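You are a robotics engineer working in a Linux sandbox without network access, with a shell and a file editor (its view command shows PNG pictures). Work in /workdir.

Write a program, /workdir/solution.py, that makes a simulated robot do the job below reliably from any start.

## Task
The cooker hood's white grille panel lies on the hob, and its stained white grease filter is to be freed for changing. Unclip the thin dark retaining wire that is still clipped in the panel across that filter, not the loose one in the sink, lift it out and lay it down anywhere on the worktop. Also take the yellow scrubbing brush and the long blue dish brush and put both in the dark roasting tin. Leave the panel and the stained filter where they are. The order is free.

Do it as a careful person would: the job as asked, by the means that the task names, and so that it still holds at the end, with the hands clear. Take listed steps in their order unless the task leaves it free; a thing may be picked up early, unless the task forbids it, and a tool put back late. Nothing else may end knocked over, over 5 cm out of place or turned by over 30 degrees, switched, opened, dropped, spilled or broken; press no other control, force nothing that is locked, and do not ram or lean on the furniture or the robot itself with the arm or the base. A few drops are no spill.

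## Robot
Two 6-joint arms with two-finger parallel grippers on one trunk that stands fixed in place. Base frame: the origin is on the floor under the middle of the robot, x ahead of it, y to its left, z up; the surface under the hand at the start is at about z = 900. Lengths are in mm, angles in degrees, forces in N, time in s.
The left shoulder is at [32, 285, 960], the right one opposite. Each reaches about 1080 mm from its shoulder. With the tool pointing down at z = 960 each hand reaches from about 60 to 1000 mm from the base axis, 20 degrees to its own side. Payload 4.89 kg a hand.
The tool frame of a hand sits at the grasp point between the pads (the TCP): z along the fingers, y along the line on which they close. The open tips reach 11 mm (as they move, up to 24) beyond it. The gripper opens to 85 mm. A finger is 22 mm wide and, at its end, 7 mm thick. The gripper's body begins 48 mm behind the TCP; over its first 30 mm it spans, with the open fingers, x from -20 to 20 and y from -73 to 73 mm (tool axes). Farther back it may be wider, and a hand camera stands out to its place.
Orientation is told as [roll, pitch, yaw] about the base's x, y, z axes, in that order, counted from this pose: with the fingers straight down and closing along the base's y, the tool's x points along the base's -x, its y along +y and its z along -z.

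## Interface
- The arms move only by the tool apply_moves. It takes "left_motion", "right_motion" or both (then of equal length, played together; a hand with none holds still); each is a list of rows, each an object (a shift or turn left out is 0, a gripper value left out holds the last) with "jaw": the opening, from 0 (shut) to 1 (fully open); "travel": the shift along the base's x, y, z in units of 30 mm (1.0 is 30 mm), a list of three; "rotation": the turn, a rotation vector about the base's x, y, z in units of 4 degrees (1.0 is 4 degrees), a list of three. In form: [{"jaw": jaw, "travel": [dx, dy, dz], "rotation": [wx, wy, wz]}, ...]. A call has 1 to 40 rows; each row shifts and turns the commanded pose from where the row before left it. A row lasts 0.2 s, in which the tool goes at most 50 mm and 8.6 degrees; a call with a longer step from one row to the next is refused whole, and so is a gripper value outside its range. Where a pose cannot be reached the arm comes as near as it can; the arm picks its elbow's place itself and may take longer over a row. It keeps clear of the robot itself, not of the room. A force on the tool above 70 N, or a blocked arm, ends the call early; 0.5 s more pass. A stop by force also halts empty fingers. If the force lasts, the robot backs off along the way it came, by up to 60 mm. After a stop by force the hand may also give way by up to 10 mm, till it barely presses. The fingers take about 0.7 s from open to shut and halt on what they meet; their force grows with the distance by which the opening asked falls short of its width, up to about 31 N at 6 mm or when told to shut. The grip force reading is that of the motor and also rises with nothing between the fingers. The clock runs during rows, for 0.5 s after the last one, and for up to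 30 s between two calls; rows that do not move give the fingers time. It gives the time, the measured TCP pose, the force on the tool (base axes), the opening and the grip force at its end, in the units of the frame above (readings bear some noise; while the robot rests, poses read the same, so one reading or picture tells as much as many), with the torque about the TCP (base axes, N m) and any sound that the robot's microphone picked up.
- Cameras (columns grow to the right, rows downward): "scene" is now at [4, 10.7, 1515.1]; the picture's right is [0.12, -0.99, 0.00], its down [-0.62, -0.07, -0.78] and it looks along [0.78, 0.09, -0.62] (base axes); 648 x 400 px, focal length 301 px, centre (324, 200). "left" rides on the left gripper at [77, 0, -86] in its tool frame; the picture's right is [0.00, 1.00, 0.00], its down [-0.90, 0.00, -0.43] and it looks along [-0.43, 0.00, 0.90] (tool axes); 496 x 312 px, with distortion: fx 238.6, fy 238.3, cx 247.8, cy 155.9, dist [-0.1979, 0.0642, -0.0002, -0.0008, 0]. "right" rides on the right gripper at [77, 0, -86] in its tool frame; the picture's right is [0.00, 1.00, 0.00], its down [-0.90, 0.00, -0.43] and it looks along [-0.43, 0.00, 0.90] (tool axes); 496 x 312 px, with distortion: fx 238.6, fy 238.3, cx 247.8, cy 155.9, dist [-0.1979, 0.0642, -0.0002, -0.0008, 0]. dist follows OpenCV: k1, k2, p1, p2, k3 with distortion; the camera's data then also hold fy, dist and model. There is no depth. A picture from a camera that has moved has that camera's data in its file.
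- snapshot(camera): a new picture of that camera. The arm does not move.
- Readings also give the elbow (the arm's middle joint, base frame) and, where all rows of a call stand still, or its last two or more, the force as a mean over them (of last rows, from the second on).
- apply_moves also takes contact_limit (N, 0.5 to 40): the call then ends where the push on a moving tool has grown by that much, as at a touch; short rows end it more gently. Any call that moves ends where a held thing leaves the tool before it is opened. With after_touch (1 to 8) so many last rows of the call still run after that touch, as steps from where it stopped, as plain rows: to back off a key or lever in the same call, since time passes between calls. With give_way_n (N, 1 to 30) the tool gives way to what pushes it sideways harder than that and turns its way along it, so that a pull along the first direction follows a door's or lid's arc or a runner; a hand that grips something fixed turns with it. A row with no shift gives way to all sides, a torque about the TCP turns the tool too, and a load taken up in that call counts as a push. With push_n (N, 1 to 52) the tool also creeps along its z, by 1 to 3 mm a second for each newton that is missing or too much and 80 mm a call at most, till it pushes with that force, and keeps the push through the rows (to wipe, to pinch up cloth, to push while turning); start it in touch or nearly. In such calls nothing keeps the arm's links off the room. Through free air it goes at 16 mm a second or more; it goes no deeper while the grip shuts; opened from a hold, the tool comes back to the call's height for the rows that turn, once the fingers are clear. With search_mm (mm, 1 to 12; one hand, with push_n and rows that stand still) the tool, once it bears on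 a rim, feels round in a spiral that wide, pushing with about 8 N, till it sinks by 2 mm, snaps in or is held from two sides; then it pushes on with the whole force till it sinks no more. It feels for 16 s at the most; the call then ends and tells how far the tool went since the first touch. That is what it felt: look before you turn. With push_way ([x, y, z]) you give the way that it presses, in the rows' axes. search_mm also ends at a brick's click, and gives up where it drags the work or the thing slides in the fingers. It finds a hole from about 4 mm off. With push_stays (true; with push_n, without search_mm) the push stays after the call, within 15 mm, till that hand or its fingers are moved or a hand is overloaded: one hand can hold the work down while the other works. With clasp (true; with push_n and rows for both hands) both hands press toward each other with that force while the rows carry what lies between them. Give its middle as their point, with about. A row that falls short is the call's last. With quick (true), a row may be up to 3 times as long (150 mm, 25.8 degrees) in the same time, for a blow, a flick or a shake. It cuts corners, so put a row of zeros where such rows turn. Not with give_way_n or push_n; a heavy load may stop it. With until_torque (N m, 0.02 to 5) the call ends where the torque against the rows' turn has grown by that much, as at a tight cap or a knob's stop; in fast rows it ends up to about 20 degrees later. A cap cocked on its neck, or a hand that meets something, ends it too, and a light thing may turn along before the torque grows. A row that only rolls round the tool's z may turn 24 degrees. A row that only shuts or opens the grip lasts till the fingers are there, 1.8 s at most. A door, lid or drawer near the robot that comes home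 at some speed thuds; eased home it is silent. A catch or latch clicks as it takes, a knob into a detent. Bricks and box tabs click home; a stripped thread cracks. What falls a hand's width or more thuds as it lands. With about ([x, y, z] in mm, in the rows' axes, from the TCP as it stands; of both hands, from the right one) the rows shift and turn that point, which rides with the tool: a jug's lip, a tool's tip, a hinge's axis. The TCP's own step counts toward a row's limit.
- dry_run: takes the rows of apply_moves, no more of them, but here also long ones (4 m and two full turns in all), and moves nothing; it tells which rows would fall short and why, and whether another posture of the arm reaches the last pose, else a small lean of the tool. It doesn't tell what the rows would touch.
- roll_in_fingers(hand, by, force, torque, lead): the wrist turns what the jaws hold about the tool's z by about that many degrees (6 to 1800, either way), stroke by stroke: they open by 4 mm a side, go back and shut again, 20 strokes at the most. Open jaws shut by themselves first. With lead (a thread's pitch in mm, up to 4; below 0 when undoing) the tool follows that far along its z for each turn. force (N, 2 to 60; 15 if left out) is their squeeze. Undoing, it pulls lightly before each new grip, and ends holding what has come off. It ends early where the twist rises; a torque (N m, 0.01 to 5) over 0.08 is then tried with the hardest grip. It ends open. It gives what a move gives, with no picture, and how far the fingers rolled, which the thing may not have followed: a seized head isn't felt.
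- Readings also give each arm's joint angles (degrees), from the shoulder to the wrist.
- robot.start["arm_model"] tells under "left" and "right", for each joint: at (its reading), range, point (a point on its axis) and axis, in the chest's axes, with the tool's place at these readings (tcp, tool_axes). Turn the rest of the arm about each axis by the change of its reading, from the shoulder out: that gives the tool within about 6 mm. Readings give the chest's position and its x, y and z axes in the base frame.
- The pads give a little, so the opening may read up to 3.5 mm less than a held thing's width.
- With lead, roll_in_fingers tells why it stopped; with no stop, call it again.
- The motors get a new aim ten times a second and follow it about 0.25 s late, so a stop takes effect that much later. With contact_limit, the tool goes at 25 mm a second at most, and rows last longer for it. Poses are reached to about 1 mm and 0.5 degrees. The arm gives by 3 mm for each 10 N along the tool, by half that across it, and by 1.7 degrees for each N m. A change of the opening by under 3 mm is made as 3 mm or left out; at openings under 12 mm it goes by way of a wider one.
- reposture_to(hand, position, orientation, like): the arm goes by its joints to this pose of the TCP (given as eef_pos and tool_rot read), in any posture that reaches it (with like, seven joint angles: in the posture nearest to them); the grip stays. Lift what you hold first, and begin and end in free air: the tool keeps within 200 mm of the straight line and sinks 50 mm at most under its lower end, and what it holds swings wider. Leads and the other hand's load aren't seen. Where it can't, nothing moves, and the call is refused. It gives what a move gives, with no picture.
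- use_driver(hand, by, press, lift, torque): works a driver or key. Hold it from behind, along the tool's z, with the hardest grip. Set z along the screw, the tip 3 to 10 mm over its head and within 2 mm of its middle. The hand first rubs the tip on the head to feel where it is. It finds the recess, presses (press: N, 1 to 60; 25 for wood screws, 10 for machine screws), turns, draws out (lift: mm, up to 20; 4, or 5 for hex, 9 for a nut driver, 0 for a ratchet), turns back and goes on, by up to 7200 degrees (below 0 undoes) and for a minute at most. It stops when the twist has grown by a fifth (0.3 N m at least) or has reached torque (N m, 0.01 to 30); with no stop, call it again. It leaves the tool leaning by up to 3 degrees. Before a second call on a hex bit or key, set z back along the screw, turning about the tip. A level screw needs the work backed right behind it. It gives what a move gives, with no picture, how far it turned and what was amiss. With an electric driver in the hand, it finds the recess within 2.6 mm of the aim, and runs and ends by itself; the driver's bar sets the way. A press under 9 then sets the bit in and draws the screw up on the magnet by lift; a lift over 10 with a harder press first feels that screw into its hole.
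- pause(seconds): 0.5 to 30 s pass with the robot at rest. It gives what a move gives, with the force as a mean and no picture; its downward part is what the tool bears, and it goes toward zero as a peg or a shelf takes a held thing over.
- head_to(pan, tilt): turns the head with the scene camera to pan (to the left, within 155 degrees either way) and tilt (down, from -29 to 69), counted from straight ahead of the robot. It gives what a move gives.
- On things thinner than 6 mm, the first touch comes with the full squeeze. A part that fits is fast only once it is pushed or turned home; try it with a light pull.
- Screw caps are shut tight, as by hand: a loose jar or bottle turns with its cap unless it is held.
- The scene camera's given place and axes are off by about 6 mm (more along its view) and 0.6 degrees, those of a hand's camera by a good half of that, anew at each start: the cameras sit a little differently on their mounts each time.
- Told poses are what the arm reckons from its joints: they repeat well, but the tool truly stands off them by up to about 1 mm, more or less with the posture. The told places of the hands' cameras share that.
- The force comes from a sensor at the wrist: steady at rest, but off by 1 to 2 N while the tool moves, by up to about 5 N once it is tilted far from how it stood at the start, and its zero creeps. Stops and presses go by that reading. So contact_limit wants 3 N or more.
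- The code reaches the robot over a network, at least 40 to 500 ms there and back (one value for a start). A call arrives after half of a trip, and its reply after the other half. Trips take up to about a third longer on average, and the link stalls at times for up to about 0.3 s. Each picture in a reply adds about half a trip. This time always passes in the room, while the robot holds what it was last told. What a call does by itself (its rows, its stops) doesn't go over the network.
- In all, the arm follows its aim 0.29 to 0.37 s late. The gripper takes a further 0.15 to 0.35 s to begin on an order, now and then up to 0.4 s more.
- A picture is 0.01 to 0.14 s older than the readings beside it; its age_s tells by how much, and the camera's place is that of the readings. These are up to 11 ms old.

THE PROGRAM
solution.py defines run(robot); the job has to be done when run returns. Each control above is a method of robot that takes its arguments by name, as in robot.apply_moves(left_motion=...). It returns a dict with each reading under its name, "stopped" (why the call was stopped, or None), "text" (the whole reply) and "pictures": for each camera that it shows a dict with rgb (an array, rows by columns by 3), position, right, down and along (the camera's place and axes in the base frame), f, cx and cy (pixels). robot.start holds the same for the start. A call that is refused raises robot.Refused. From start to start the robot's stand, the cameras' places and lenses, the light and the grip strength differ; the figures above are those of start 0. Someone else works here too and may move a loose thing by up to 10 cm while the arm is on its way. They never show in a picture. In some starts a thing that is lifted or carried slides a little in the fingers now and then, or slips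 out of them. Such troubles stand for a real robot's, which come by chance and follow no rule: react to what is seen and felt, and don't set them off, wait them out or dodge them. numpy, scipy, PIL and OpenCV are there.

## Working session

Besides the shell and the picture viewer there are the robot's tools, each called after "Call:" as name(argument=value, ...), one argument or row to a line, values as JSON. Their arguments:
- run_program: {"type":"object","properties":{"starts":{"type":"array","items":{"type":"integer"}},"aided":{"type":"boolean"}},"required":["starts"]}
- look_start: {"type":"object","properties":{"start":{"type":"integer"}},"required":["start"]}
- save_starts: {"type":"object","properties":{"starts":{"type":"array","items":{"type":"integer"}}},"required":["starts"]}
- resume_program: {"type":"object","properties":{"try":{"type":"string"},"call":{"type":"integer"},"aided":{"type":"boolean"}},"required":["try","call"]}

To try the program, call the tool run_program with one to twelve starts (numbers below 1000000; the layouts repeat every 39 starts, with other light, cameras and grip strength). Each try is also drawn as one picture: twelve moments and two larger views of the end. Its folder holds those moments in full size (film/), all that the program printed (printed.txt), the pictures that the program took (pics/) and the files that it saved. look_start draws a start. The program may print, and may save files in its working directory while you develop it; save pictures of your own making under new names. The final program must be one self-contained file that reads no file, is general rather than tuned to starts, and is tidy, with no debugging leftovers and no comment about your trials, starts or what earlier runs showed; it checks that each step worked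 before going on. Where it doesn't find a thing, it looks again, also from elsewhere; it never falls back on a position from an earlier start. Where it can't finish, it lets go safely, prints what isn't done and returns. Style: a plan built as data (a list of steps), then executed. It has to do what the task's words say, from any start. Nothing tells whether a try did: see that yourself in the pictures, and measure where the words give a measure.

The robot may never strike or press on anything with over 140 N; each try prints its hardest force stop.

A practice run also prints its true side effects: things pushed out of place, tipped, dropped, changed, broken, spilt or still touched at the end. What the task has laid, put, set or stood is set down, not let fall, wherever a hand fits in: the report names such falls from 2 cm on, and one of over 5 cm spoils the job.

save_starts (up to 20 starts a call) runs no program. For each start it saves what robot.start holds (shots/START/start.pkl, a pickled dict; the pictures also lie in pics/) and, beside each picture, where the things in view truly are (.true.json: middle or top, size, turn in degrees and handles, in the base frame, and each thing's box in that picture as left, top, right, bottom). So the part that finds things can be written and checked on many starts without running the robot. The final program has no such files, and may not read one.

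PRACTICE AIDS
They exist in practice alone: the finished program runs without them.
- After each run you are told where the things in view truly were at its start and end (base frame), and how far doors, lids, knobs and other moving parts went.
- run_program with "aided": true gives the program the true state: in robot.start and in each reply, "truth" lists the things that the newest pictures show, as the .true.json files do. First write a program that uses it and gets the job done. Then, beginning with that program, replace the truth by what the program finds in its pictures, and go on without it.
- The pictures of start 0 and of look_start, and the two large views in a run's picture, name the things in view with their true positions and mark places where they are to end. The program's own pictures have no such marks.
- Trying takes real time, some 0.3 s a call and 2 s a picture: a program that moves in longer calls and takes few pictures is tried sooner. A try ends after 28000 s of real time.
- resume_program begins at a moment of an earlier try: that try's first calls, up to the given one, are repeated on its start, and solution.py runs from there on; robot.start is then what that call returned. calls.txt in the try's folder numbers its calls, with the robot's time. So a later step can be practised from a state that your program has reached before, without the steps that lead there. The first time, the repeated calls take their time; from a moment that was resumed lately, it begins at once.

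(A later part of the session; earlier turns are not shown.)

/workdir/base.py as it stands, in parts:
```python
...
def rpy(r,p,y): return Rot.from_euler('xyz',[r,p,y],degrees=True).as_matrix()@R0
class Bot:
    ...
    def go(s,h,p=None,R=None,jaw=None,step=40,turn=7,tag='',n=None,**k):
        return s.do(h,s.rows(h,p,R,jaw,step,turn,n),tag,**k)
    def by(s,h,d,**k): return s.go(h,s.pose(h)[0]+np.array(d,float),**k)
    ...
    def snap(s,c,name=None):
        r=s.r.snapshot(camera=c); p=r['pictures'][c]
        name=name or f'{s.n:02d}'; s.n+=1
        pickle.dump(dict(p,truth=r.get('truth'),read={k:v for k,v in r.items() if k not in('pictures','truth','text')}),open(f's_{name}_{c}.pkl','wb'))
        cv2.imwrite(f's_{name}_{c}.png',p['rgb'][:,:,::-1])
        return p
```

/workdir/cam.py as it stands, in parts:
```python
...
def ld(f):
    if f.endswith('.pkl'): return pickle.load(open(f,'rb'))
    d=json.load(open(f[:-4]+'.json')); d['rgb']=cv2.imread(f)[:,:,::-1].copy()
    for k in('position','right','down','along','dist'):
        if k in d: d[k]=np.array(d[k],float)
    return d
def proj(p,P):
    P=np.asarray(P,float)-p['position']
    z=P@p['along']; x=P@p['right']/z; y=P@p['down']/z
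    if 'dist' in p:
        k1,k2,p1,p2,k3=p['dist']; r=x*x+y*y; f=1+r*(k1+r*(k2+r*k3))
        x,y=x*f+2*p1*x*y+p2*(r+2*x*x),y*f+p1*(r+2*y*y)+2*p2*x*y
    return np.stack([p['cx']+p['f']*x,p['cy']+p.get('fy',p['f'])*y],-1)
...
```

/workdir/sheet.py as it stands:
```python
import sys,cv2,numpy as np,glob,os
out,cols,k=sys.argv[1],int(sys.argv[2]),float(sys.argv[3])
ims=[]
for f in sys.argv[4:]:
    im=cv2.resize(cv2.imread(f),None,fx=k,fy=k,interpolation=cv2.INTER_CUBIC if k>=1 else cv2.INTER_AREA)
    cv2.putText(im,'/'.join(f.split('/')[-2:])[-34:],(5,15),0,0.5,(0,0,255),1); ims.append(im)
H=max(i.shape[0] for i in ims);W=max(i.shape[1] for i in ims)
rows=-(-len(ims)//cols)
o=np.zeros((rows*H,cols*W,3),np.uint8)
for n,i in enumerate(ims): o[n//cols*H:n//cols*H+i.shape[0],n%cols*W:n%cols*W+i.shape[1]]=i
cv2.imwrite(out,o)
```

View /workdir/v/b.png

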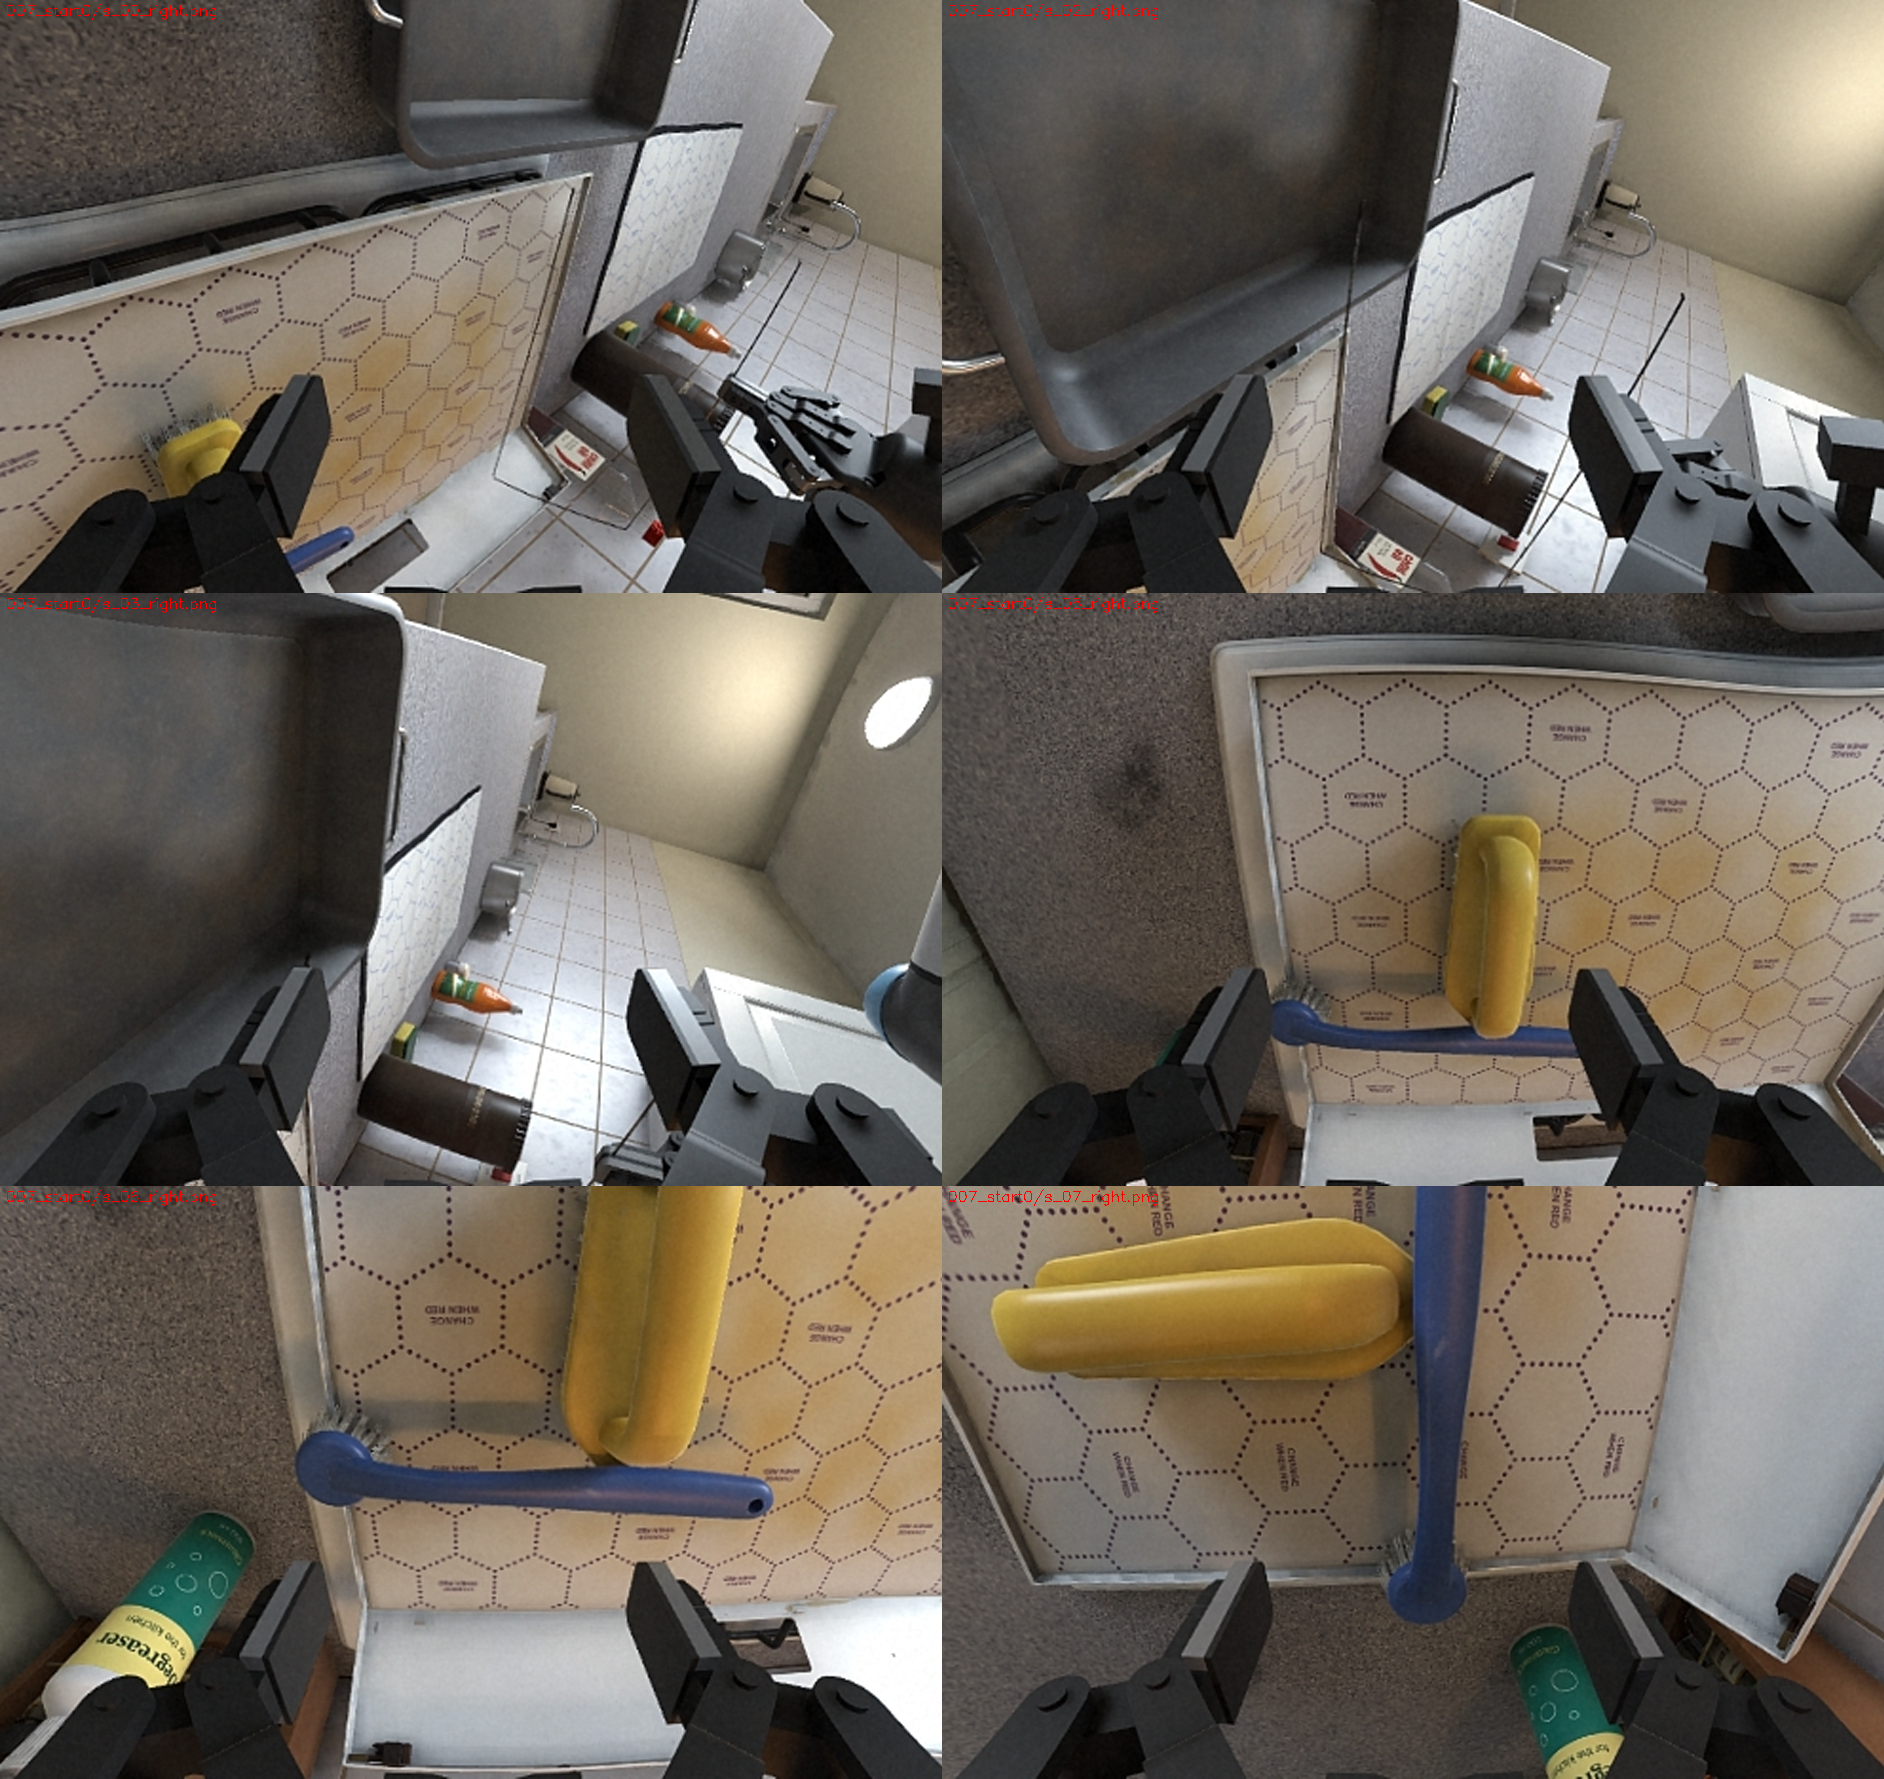

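View /workdir/v/c.png

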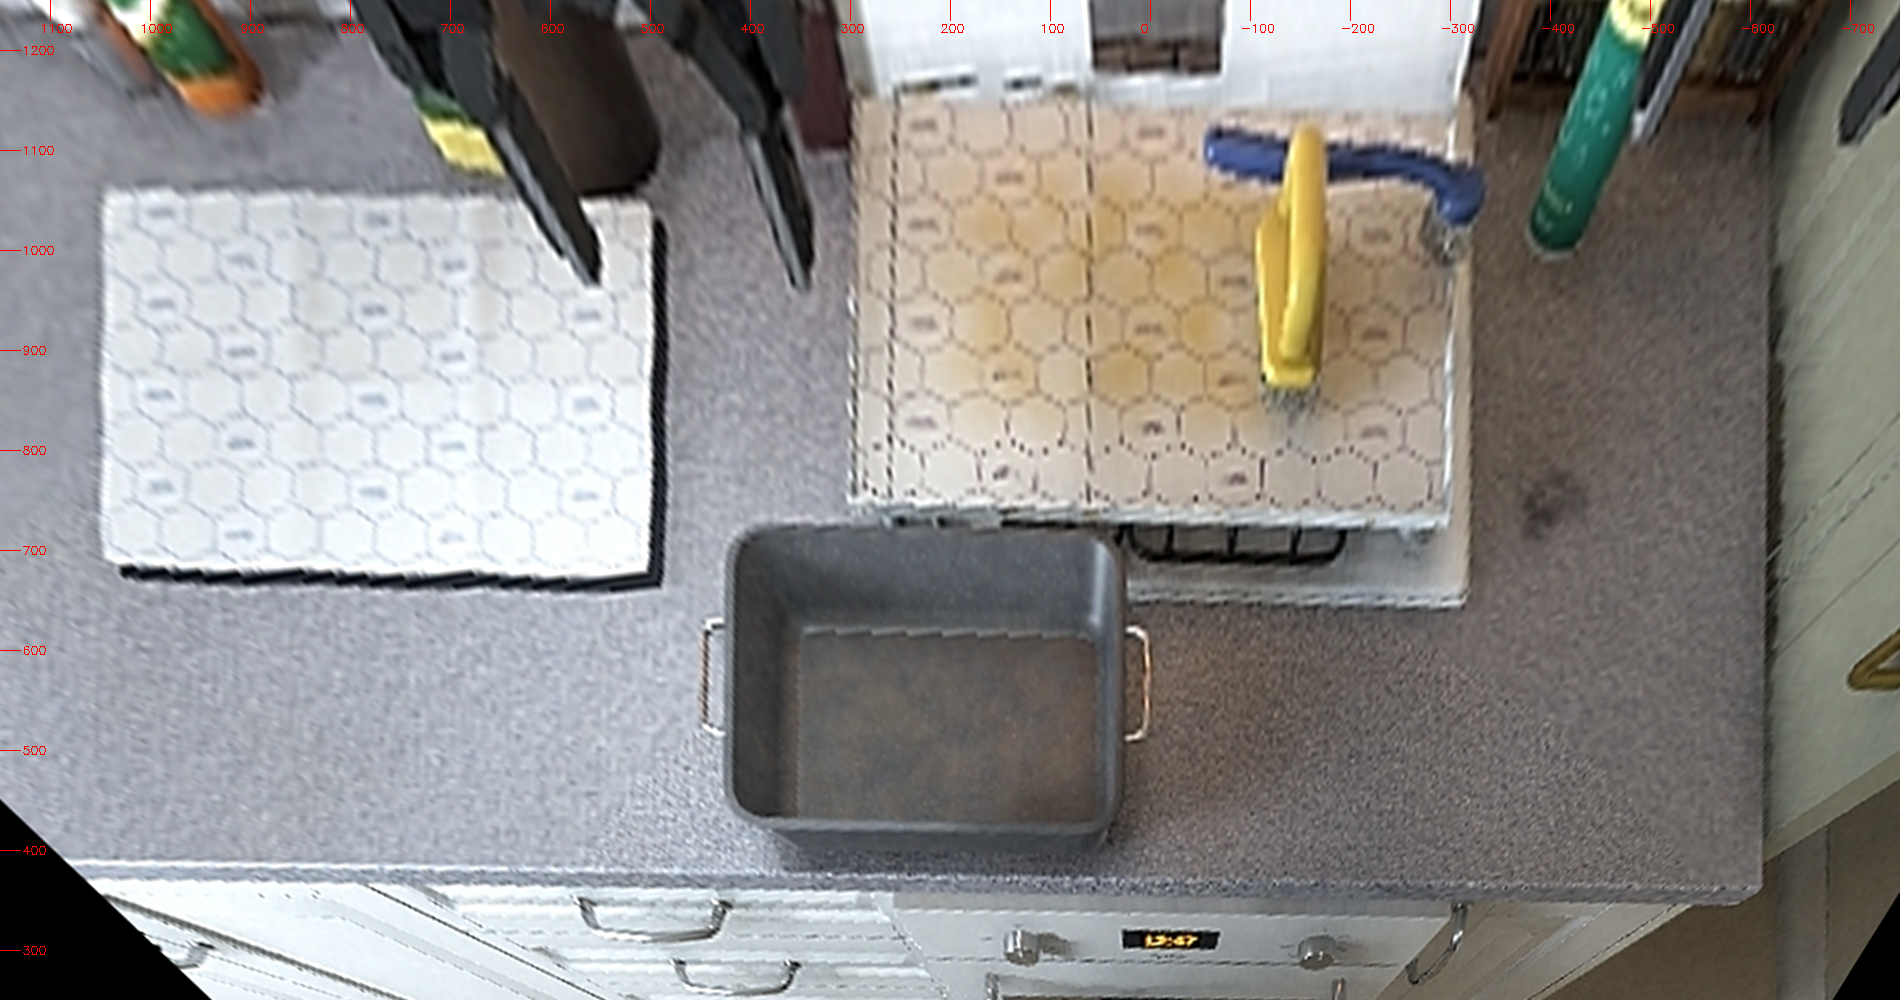

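```bash
cd /workdir; cat base.py > solution.py; cat >> solution.py <<'E'
def look(cam,at,side):
    al=np.array(at,float)-cam; al/=np.linalg.norm(al)
    r=np.array(side,float); r-=al*(r@al); r/=np.linalg.norm(r); d=np.cross(al,r)
    C=np.array([[0,1,0],[-.9028,0,-.43],[-.43,0,.9028]]).T
    R=np.stack([r,d,al],1)@C.T
    return np.array(cam)-R@np.array([77,0,-86.]),R
def run(robot):
    b=Bot(robot); h='right'; b.watch=()
    b.go('left',[450,420,1200])
    b.go(h,[700,-220,1150],rpy(0,-20,0)); b.snap(h)
    b.go(h,[780,-230,1060],rpy(0,-35,0)); b.snap(h)
    b.go(h,[830,-270,1010],rpy(0,-40,0)); b.snap(h)
    b.go(h,[760,-270,1100],rpy(0,-10,0))
    b.go(h,[830,-270,1060],rpy(35,0,0)@Rot.from_euler('z',-90,degrees=True).as_matrix()); b.snap(h)
    b.go(h,[850,-320,1090],rpy(10,0,0)@Rot.from_euler('z',-90,degrees=True).as_matrix()); b.snap(h)
    b.go(h,[870,-190,1150],rpy(0,0,90)); b.snap(h)
    b.go(h,[860,-210,1130],rpy(0,0,0)); b.snap(h)
    b.go(h,[600,-350,1150],rpy(0,0,0))
    h='left'
    b.go(h,[600,200,1150]); b.go(h,[780,20,1060],rpy(0,-10,-60)); b.snap(h)
    b.go(h,[820,-20,1020],rpy(0,-35,-75)); b.snap(h)
    b.go(h,[600,200,1150],rpy(0,0,0))
    b.go(h,[480,150,1230],rpy(0,15,0)); b.snap(h)
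    b.go(h,[500,140,1000],rpy(0,0,0),jaw=0); b.by(h,[0,0,-90],step=5,contact_limit=4,tag='tin floor')
    b.by(h,[0,0,150]); b.go(h,[500,500,1050]); b.by(h,[0,0,-100]); b.by(h,[0,0,-40],step=5,contact_limit=4,tag='top'); b.by(h,[0,0,100])
E
```

```text
(no output)
```

Call:
run_program(
  starts=[0],
  aided=true,
)

```text
start 0: the program ran to its end; ended at 53 s after 32 calls; force stops 0; side effects: none; picture: runs/008_start0/film.png
truly, at the start (base frame, mm): hood grille panel middle [882.0, -50.0, 998.0], turned -90.0 degrees; scrubbing brush middle [837.0, -170.0, 991.0], turned 0.0 degrees; roasting tin middle [505.0, 150.0, 932.0], turned -90.0 degrees; dish brush middle [917.0, -217.0, 990.0], turned -92.0 degrees; oven mode dial middle [347.0, 92.0, 806.0], turned to 0.0 degrees (shut 0.0, open 270.0); retaining wire middle [861.0, 97.0, 954.0], turned -90.0 degrees
truly, at the end (base frame, mm): hood grille panel middle [882.0, -50.0, 998.0], turned -90.0 degrees; scrubbing brush middle [837.0, -170.0, 991.0], turned 0.0 degrees; roasting tin middle [505.0, 150.0, 932.0], turned -90.0 degrees; dish brush middle [917.0, -217.0, 990.0], turned -92.0 degrees; front left knob middle [715.0, -312.0, 920.0], turned to 0.0 degrees (shut 0.0, open 170.0); top drawer unit drawer middle [607.0, 523.0, 778.0], slid to 0.0 (shut 0.0, open 475.0); front right knob middle [793.0, -312.0, 920.0], turned to 0.0 degrees (shut 0.0, open 170.0); back left knob middle [871.0, -312.0, 920.0], turned to 0.0 degrees (shut 0.0, open 170.0); new carbon filter middle [828.0, 695.0, 902.0], its own corners [[650.0, 955.0, 902.0], [650.0, 433.0, 902.0], [1007.0, 433.0, 902.0], [1008.0, 956.0, 902.0]], 100% lying open; second drawer unit drawer middle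 [607.0, 523.0, 635.0], slid to 0.0 (shut 0.0, open 475.0); new grease filter middle [840.0, 707.0, 904.0], its own corners [[662.0, 967.0, 905.0], [662.0, 445.0, 905.0], [1019.0, 445.0, 904.0], [1020.0, 968.0, 905.0]], 100% lying open; back right knob middle [949.0, -312.0, 920.0], turned to 0.0 degrees (shut 0.0, open 170.0); right pan support middle [898.0, -133.0, 925.0], turned -90.0 degrees; kitchen door middle [806.0, -697.0, 988.0], turned to 90.0 degrees (shut 0.0, open 90.0); oven temperature dial middle [347.0, -248.0, 806.0], turned to 0.0 degrees (shut 0.0, open 260.0); used grease filter middle [860.0, -50.0, 948.0], its own corners [[675.0, 216.0, 948.0], [675.0, -317.0, 948.0], [1045.0, -317.0, 948.0], [1045.0, 216.0, 948.0]], 100% lying open
truly, parts that move: oven mode dial turns from 0 (shut) to 270 (open) degrees: 0 at the start, 0 to 0 on the way, 0 at the end; front left knob turns from 0 (shut) to 170 (open) degrees: 0 at the start, 0 to 0 on the way, 0 at the end; left slide bolt slides from 0 (shut) to 12 (open) mm: 0 at the start, 0 to 0 on the way, 0 at the end; kitchen door turns from 0 (shut) to 90 (open) degrees: 90 at the start, 90 to 90 on the way, 90 at the end; front right knob turns from 0 (shut) to 170 (open) degrees: 0 at the start, 0 to 0 on the way, 0 at the end; back left knob turns from 0 (shut) to 170 (open) degrees: 0 at the start, 0 to 0 on the way, 0 at the end; back right knob turns from 0 (shut) to 170 (open) degrees: 0 at the start, 0 to 0 on the way, 0 at the end; spray trigger turns from 0 (shut) to 20 (open) degrees: -0 at the start, -0 to -0 on the way, -0 at the end
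5, -0.04] open 85.2 0.0 stop None []
 right t 18.2 [862.0, -237.3, 1127.4] [-0.2, -3.3, 90.1] F [0.8, -1.1, -0.8] M [0.17, 0.13, 0.01] open 85.2 0.1 stop None []
 right t 21.8 [857.1, -214.9, 1128.7] [0.6, -1.1, 13.7] F [0.7, -1.7, -0.2] M [0.27, 0.11, 0.01] open 85.2 0.0 stop None []
 right t 24.6 [600.2, -350.5, 1149.7] [0.0, -0.2, -0.1] F [-0.3, -1.4, 0.5] M [0.22, -0.03, 0.0] open 85.2 0.0 stop None []
 left t 26.9 [599.7, 199.7, 1150.0] [0.1, 0.0, 0.3] F [0.2, 0.3, 0.0] M [-0.07, 0.01, 0.02] open 85.2 0.1 stop None []
 left t 29.6 [779.9, 20.8, 1059.7] [-0.2, -10.0, -59.9] F [0.2, 0.6, 0.6] M [-0.1, 0.08, 0.0] open 85.2 0.1 stop None []
 left t 31.7 [820.2, -20.5, 1020.2] [-0.2, -34.9, -74.8] F [0.5, 0.1, 1.8] M [0.08, 0.15, -0.05] open 85.2 0.0 stop None []
 left t 35.3 [599.7, 200.8, 1150.6] [0.0, -0.3, -0.2] F [0.0, -0.5, -0.7] M [0.06, 0.0, -0.01] open 85.2 0.1 stop None []
 left t 37.0 [479.4, 149.8, 1229.8] [0.0, 14.8, -0.2] F [0.6, 0.2, 0.1] M [-0.02, 0.08, 0.02] open 85.2 0.1 stop None []
 left t 39.3 [499.7, 140.1, 999.8] [0.0, 0.5, 0.2] F [0.3, 0.0, 0.0] M [-0.02, 0.03, 0.02] open 0.0 24.8 stop None []
tin floor left t 43.4 [500.5, 139.8, 928.0] [0.0, 0.3, 0.2] F [0.4, -0.7, 1.5] M [0.06, -0.02, 0.03] open 0.0 21.1 stop stopped in row 17 (left hand): the force on the tool changed by as much as was asked; the commanded pose now lies on the row's line, as far along as the tool got ["stopped in row 17 (left hand): the force on the tool changed by as much as was asked; the commanded pose now lies on the row's line, as far along as the tool got"]
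 left t 45.1 [500.1, 140.1, 1077.8] [0.0, 0.3, 0.2] F [0.1, 0.1, 0.1] M [0.0, 0.02, -0.03] open 0.0 24.7 stop None []
 left t 47.9 [499.9, 500.1, 1049.9] [0.0, 0.3, 0.2] F [0.1, 0.1, -0.2] M [-0.01, 0.0, 0.01] open 0.0 24.6 stop None []
 left t 49.4 [499.9, 500.3, 950.6] [0.1, 0.3, 0.2] F [0.7, 0.6, 0.8] M [-0.07, 0.09, 0.01] open 0.0 24.9 stop None []
top left t 51.6 [500.4, 500.3, 924.1] [0.1, 0.2, 0.2] F [-0.3, -0.6, 2.2] M [0.03, -0.02, 0.02] open 0.0 24.8 stop stopped in row 8 (left hand): the force on the tool changed by as much as was asked; the commanded pose now lies on the row's line, as far along as the tool got ["stopped in row 8 (left hand): the force on the tool changed by as much as was asked; the commanded pose now lies on the row's line, as far along as the tool got"]
 left t 53.1 [500.1, 499.9, 1023.7] [0.1, 0.2, 0.2] F [-0.1, 0.3, -0.7] M [-0.04, -0.01, 0.0] open 0.0 25.2 stop None []
```

```bash
cd /workdir; head -7 runs/008_start0/printed.txt | cut -c1-150; python3 sheet.py v/b.png 3 1.33 $(ls runs/008_start0/s_*.png | grep -v s_06)
```

```text
 left t 2.2 [449.5, 420.0, 1199.5] [-0.2, -0.2, 0.3] F [0.3, 0.2, 0.2] M [0.0, 0.04, 0.01] open 85.2 0.0 stop None []
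 right t 4.9 [699.9, -220.9, 1149.5] [-0.2, -19.6, -0.1] F [0.3, -1.8, 1.4] M [0.23, 0.11, 0.09] open 85.2 0.1 stop None []
 right t 6.9 [780.2, -229.7, 1060.5] [0.3, -35.3, 0.1] F [-0.1, -1.9, 1.5] M [0.22, 0.12, 0.16] open 85.2 0.1 stop None []
 right t 8.6 [830.7, -270.1, 1009.5] [0.0, -39.9, -0.1] F [0.7, -2.8, 1.9] M [0.31, 0.27, 0.25] open 85.2 0.1 stop None []
 right t 10.8 [759.9, -269.7, 1099.9] [-0.2, -10.3, 0.0] F [0.6, -1.0, 0.0] M [0.14, 0.12, 0.02] open 85.2 0.1 stop None []
 right t 14.5 [829.8, -269.8, 1059.4] [0.0, -34.7, 90.2] F [-1.6, -1.7, 3.3] M [-0.07, -0.2, -0.16] open 85.2 0.0 stop None []
 right t 16.4 [850.4, -319.6, 1089.8] [-0.1, -10.4, 90.1] F [-0.5, -0.6, 1.3] M [0.03, -0.05, -0.04] open 85.2 0.0 stop None []
```

View /workdir/v/b.png

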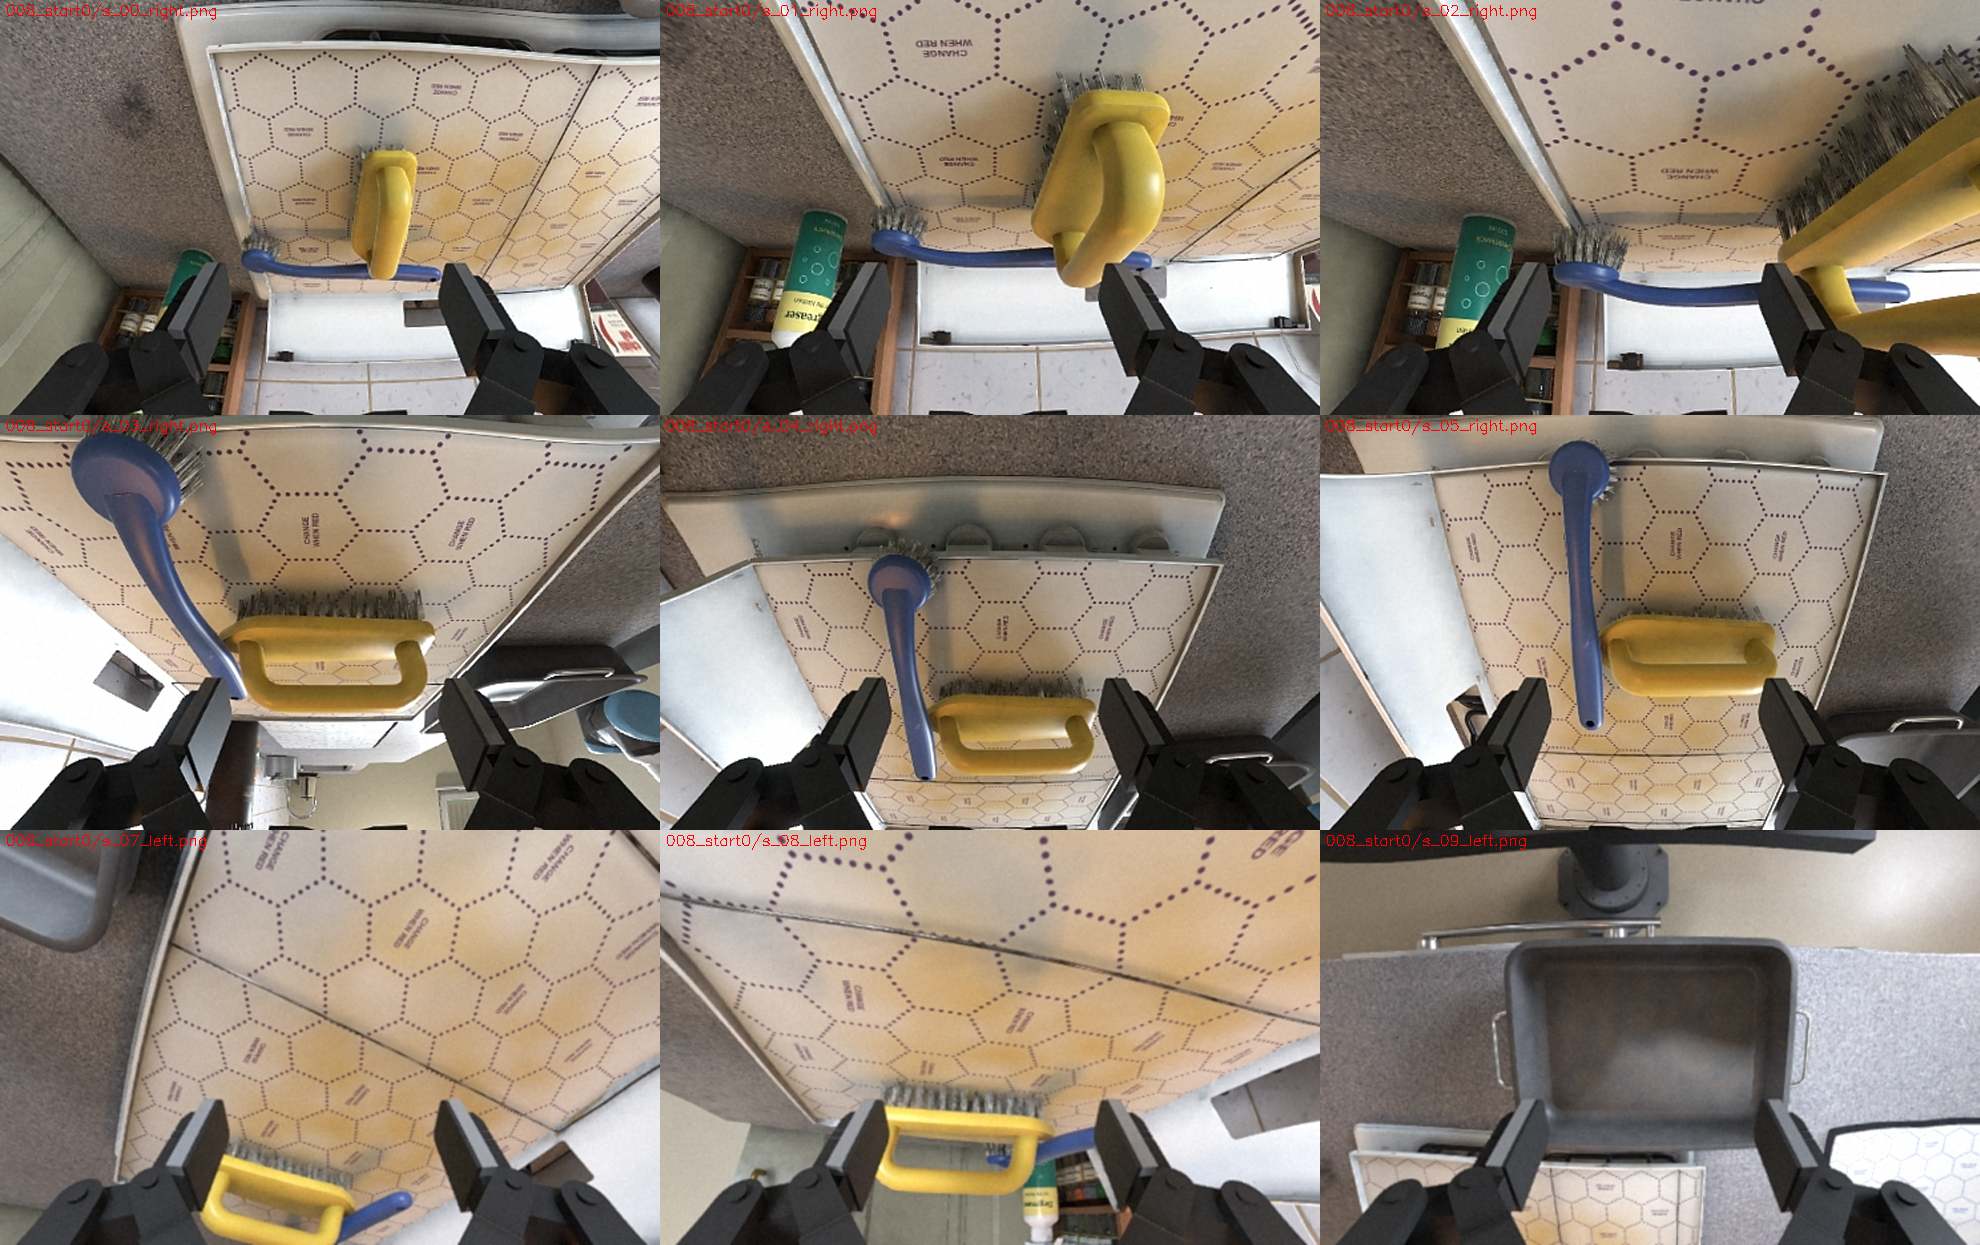

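```bash
cd /workdir; cat > hull.py <<'E'
from cam import *
import glob
def masks(rgb):
    hsv=cv2.cvtColor(rgb.astype(np.float32)/255,cv2.COLOR_RGB2HSV)
    h,s,v=hsv[...,0],hsv[...,1],hsv[...,2]
    return (h>200)&(h<260)&(s>0.28)&(v>.12),(h>38)&(h<62)&(s>0.56)&(v>.2)
fs=sorted(glob.glob('runs/008_start0/s_*right.pkl'))+[f'runs/007_start0/s_0{i}_right.pkl' for i in (5,6,7)]
ims=[]
P=[ld(f) for f in fs]
for p in P:
    b,y=masks(p['rgb']); o=p['rgb']//2; o[b]=(0,0,255); o[y]=(255,255,0); ims.append(o)
    p['b']=cv2.morphologyEx(b.astype(np.uint8),cv2.MORPH_CLOSE,np.ones((7,7)))>0;p['y']=cv2.morphologyEx(y.astype(np.uint8),cv2.MORPH_CLOSE,np.ones((5,5)))>0
    p['dark']=p['rgb'].max(2)<95
    p['dark'][:195]=0
while len(ims)%4: ims.append(ims[0]*0)
top=np.vstack([np.hstack(ims[i:i+4]) for i in range(0,len(ims),4)])
outs=[]
for key,oth,lo,hi in(('b','y',(880,-350,940),(960,-80,1040)),('y','b',(740,-220,940),(940,-120,1040))):
    G=np.stack(np.meshgrid(*[np.arange(a,b,1.) for a,b in zip(lo,hi)],indexing='ij'),-1)
    bad=np.zeros(G.shape[:3]);good=bad.copy()
    for p in P:
        uv=np.round(proj(p,G)).astype(int); ok=(uv[...,0]>=0)&(uv[...,0]<496)&(uv[...,1]>=0)&(uv[...,1]<312)
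        u=uv[...,0].clip(0,495);v=uv[...,1].clip(0,311)
        good+=ok&p[key][v,u]; bad+=ok&~(p[key]|p[oth]|p['dark'])[v,u]
    V=(bad<=1)&(good>=5)
    Q=G[V]; print(key,Q.min(0),Q.max(0),Q.mean(0))
    ax=1 if key=='b' else 0
    for t in np.arange(Q[:,ax].min(),Q[:,ax].max(),10):
        q=Q[Q[:,ax]==t]
        if len(q): print(t,q.min(0),q.max(0))
    for a in range(3): outs.append(cv2.resize((V.sum(a)*6).clip(0,255).astype(np.uint8),None,fx=2,fy=2))
o=np.zeros((560,top.shape[1],3),np.uint8);x=0
for i in outs:
    o[:i.shape[0],x:x+i.shape[1]]=i[...,None]; x+=i.shape[1]+5
cv2.imwrite('v/c.png',np.vstack([top[:,:,::-1],o]))
E
python3 hull.py
```

```text
b [ 885. -329.  950.] [ 939.  -84. 1017.] [ 911.41699856 -213.22718615  990.25564214]
-329.0 [ 911. -329.  976.] [ 916. -329.  982.]
-319.0 [ 895. -319.  963.] [ 929. -319.  988.]
-309.0 [ 888. -309.  967.] [ 933. -309. 1008.]
-299.0 [ 890. -299.  973.] [ 923. -299. 1010.]
-289.0 [ 897. -289.  980.] [ 912. -289. 1008.]
-279.0 [ 900. -279.  989.] [ 910. -279. 1003.]
-269.0 [ 902. -269.  990.] [ 912. -269. 1001.]
-259.0 [ 904. -259.  991.] [ 913. -259. 1001.]
-249.0 [ 904. -249.  991.] [ 915. -249. 1003.]
-239.0 [ 904. -239.  991.] [ 914. -239. 1003.]
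-229.0 [ 904. -229.  989.] [ 921. -229. 1004.]
-219.0 [ 906. -219.  988.] [ 922. -219. 1002.]
-209.0 [ 904. -209.  987.] [ 921. -209. 1005.]
-199.0 [ 904. -199.  987.] [ 922. -199. 1008.]
-189.0 [ 904. -189.  976.] [ 926. -189. 1001.]
-179.0 [ 903. -179.  979.] [ 922. -179. 1011.]
-169.0 [ 907. -169.  960.] [ 925. -169. 1002.]
-159.0 [ 903. -159.  989.] [ 921. -159. 1012.]
-149.0 [ 906. -149.  966.] [ 924. -149. 1013.]
-139.0 [ 906. -139.  952.] [ 938. -139. 1017.]
-129.0 [ 906. -129.  987.] [ 923. -129. 1015.]
-119.0 [ 907. -119.  987.] [ 926. -119. 1005.]
-109.0 [ 907. -109.  980.] [ 930. -109. 1005.]
-99.0 [909. -99. 991.] [ 924.  -99. 1006.]
-89.0 [914. -89. 990.] [ 931.  -89. 1002.]
y [ 756. -201.  940.] [ 922. -121. 1038.] [ 810.19602081 -168.16105376  981.22201192]
756.0 [ 756. -163.  998.] [ 756. -162.  999.]
766.0 [ 766. -190.  964.] [ 766. -145. 1023.]
776.0 [ 776. -197.  949.] [ 776. -143. 1032.]
786.0 [ 786. -199.  941.] [ 786. -136. 1035.]
796.0 [ 796. -200.  941.] [ 796. -131. 1035.]
806.0 [ 806. -195.  940.] [ 806. -131. 1031.]
816.0 [ 816. -195.  942.] [ 816. -133. 1032.]
826.0 [ 826. -196.  940.] [ 826. -130. 1033.]
836.0 [ 836. -195.  941.] [ 836. -129. 1031.]
846.0 [ 846. -196.  940.] [ 846. -134. 1033.]
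856.0 [ 856. -197.  940.] [ 856. -132. 1033.]
866.0 [ 866. -185.  940.] [ 866. -130. 1028.]
876.0 [ 876. -188.  943.] [ 876. -126. 1017.]
886.0 [ 886. -182.  954.] [ 886. -132. 1007.]
896.0 [ 896. -121.  941.] [ 896. -121.  943.]
906.0 [ 906. -168.  956.] [ 906. -165.  971.]
916.0 [ 916. -170.  942.] [ 916. -126.  965.]
```

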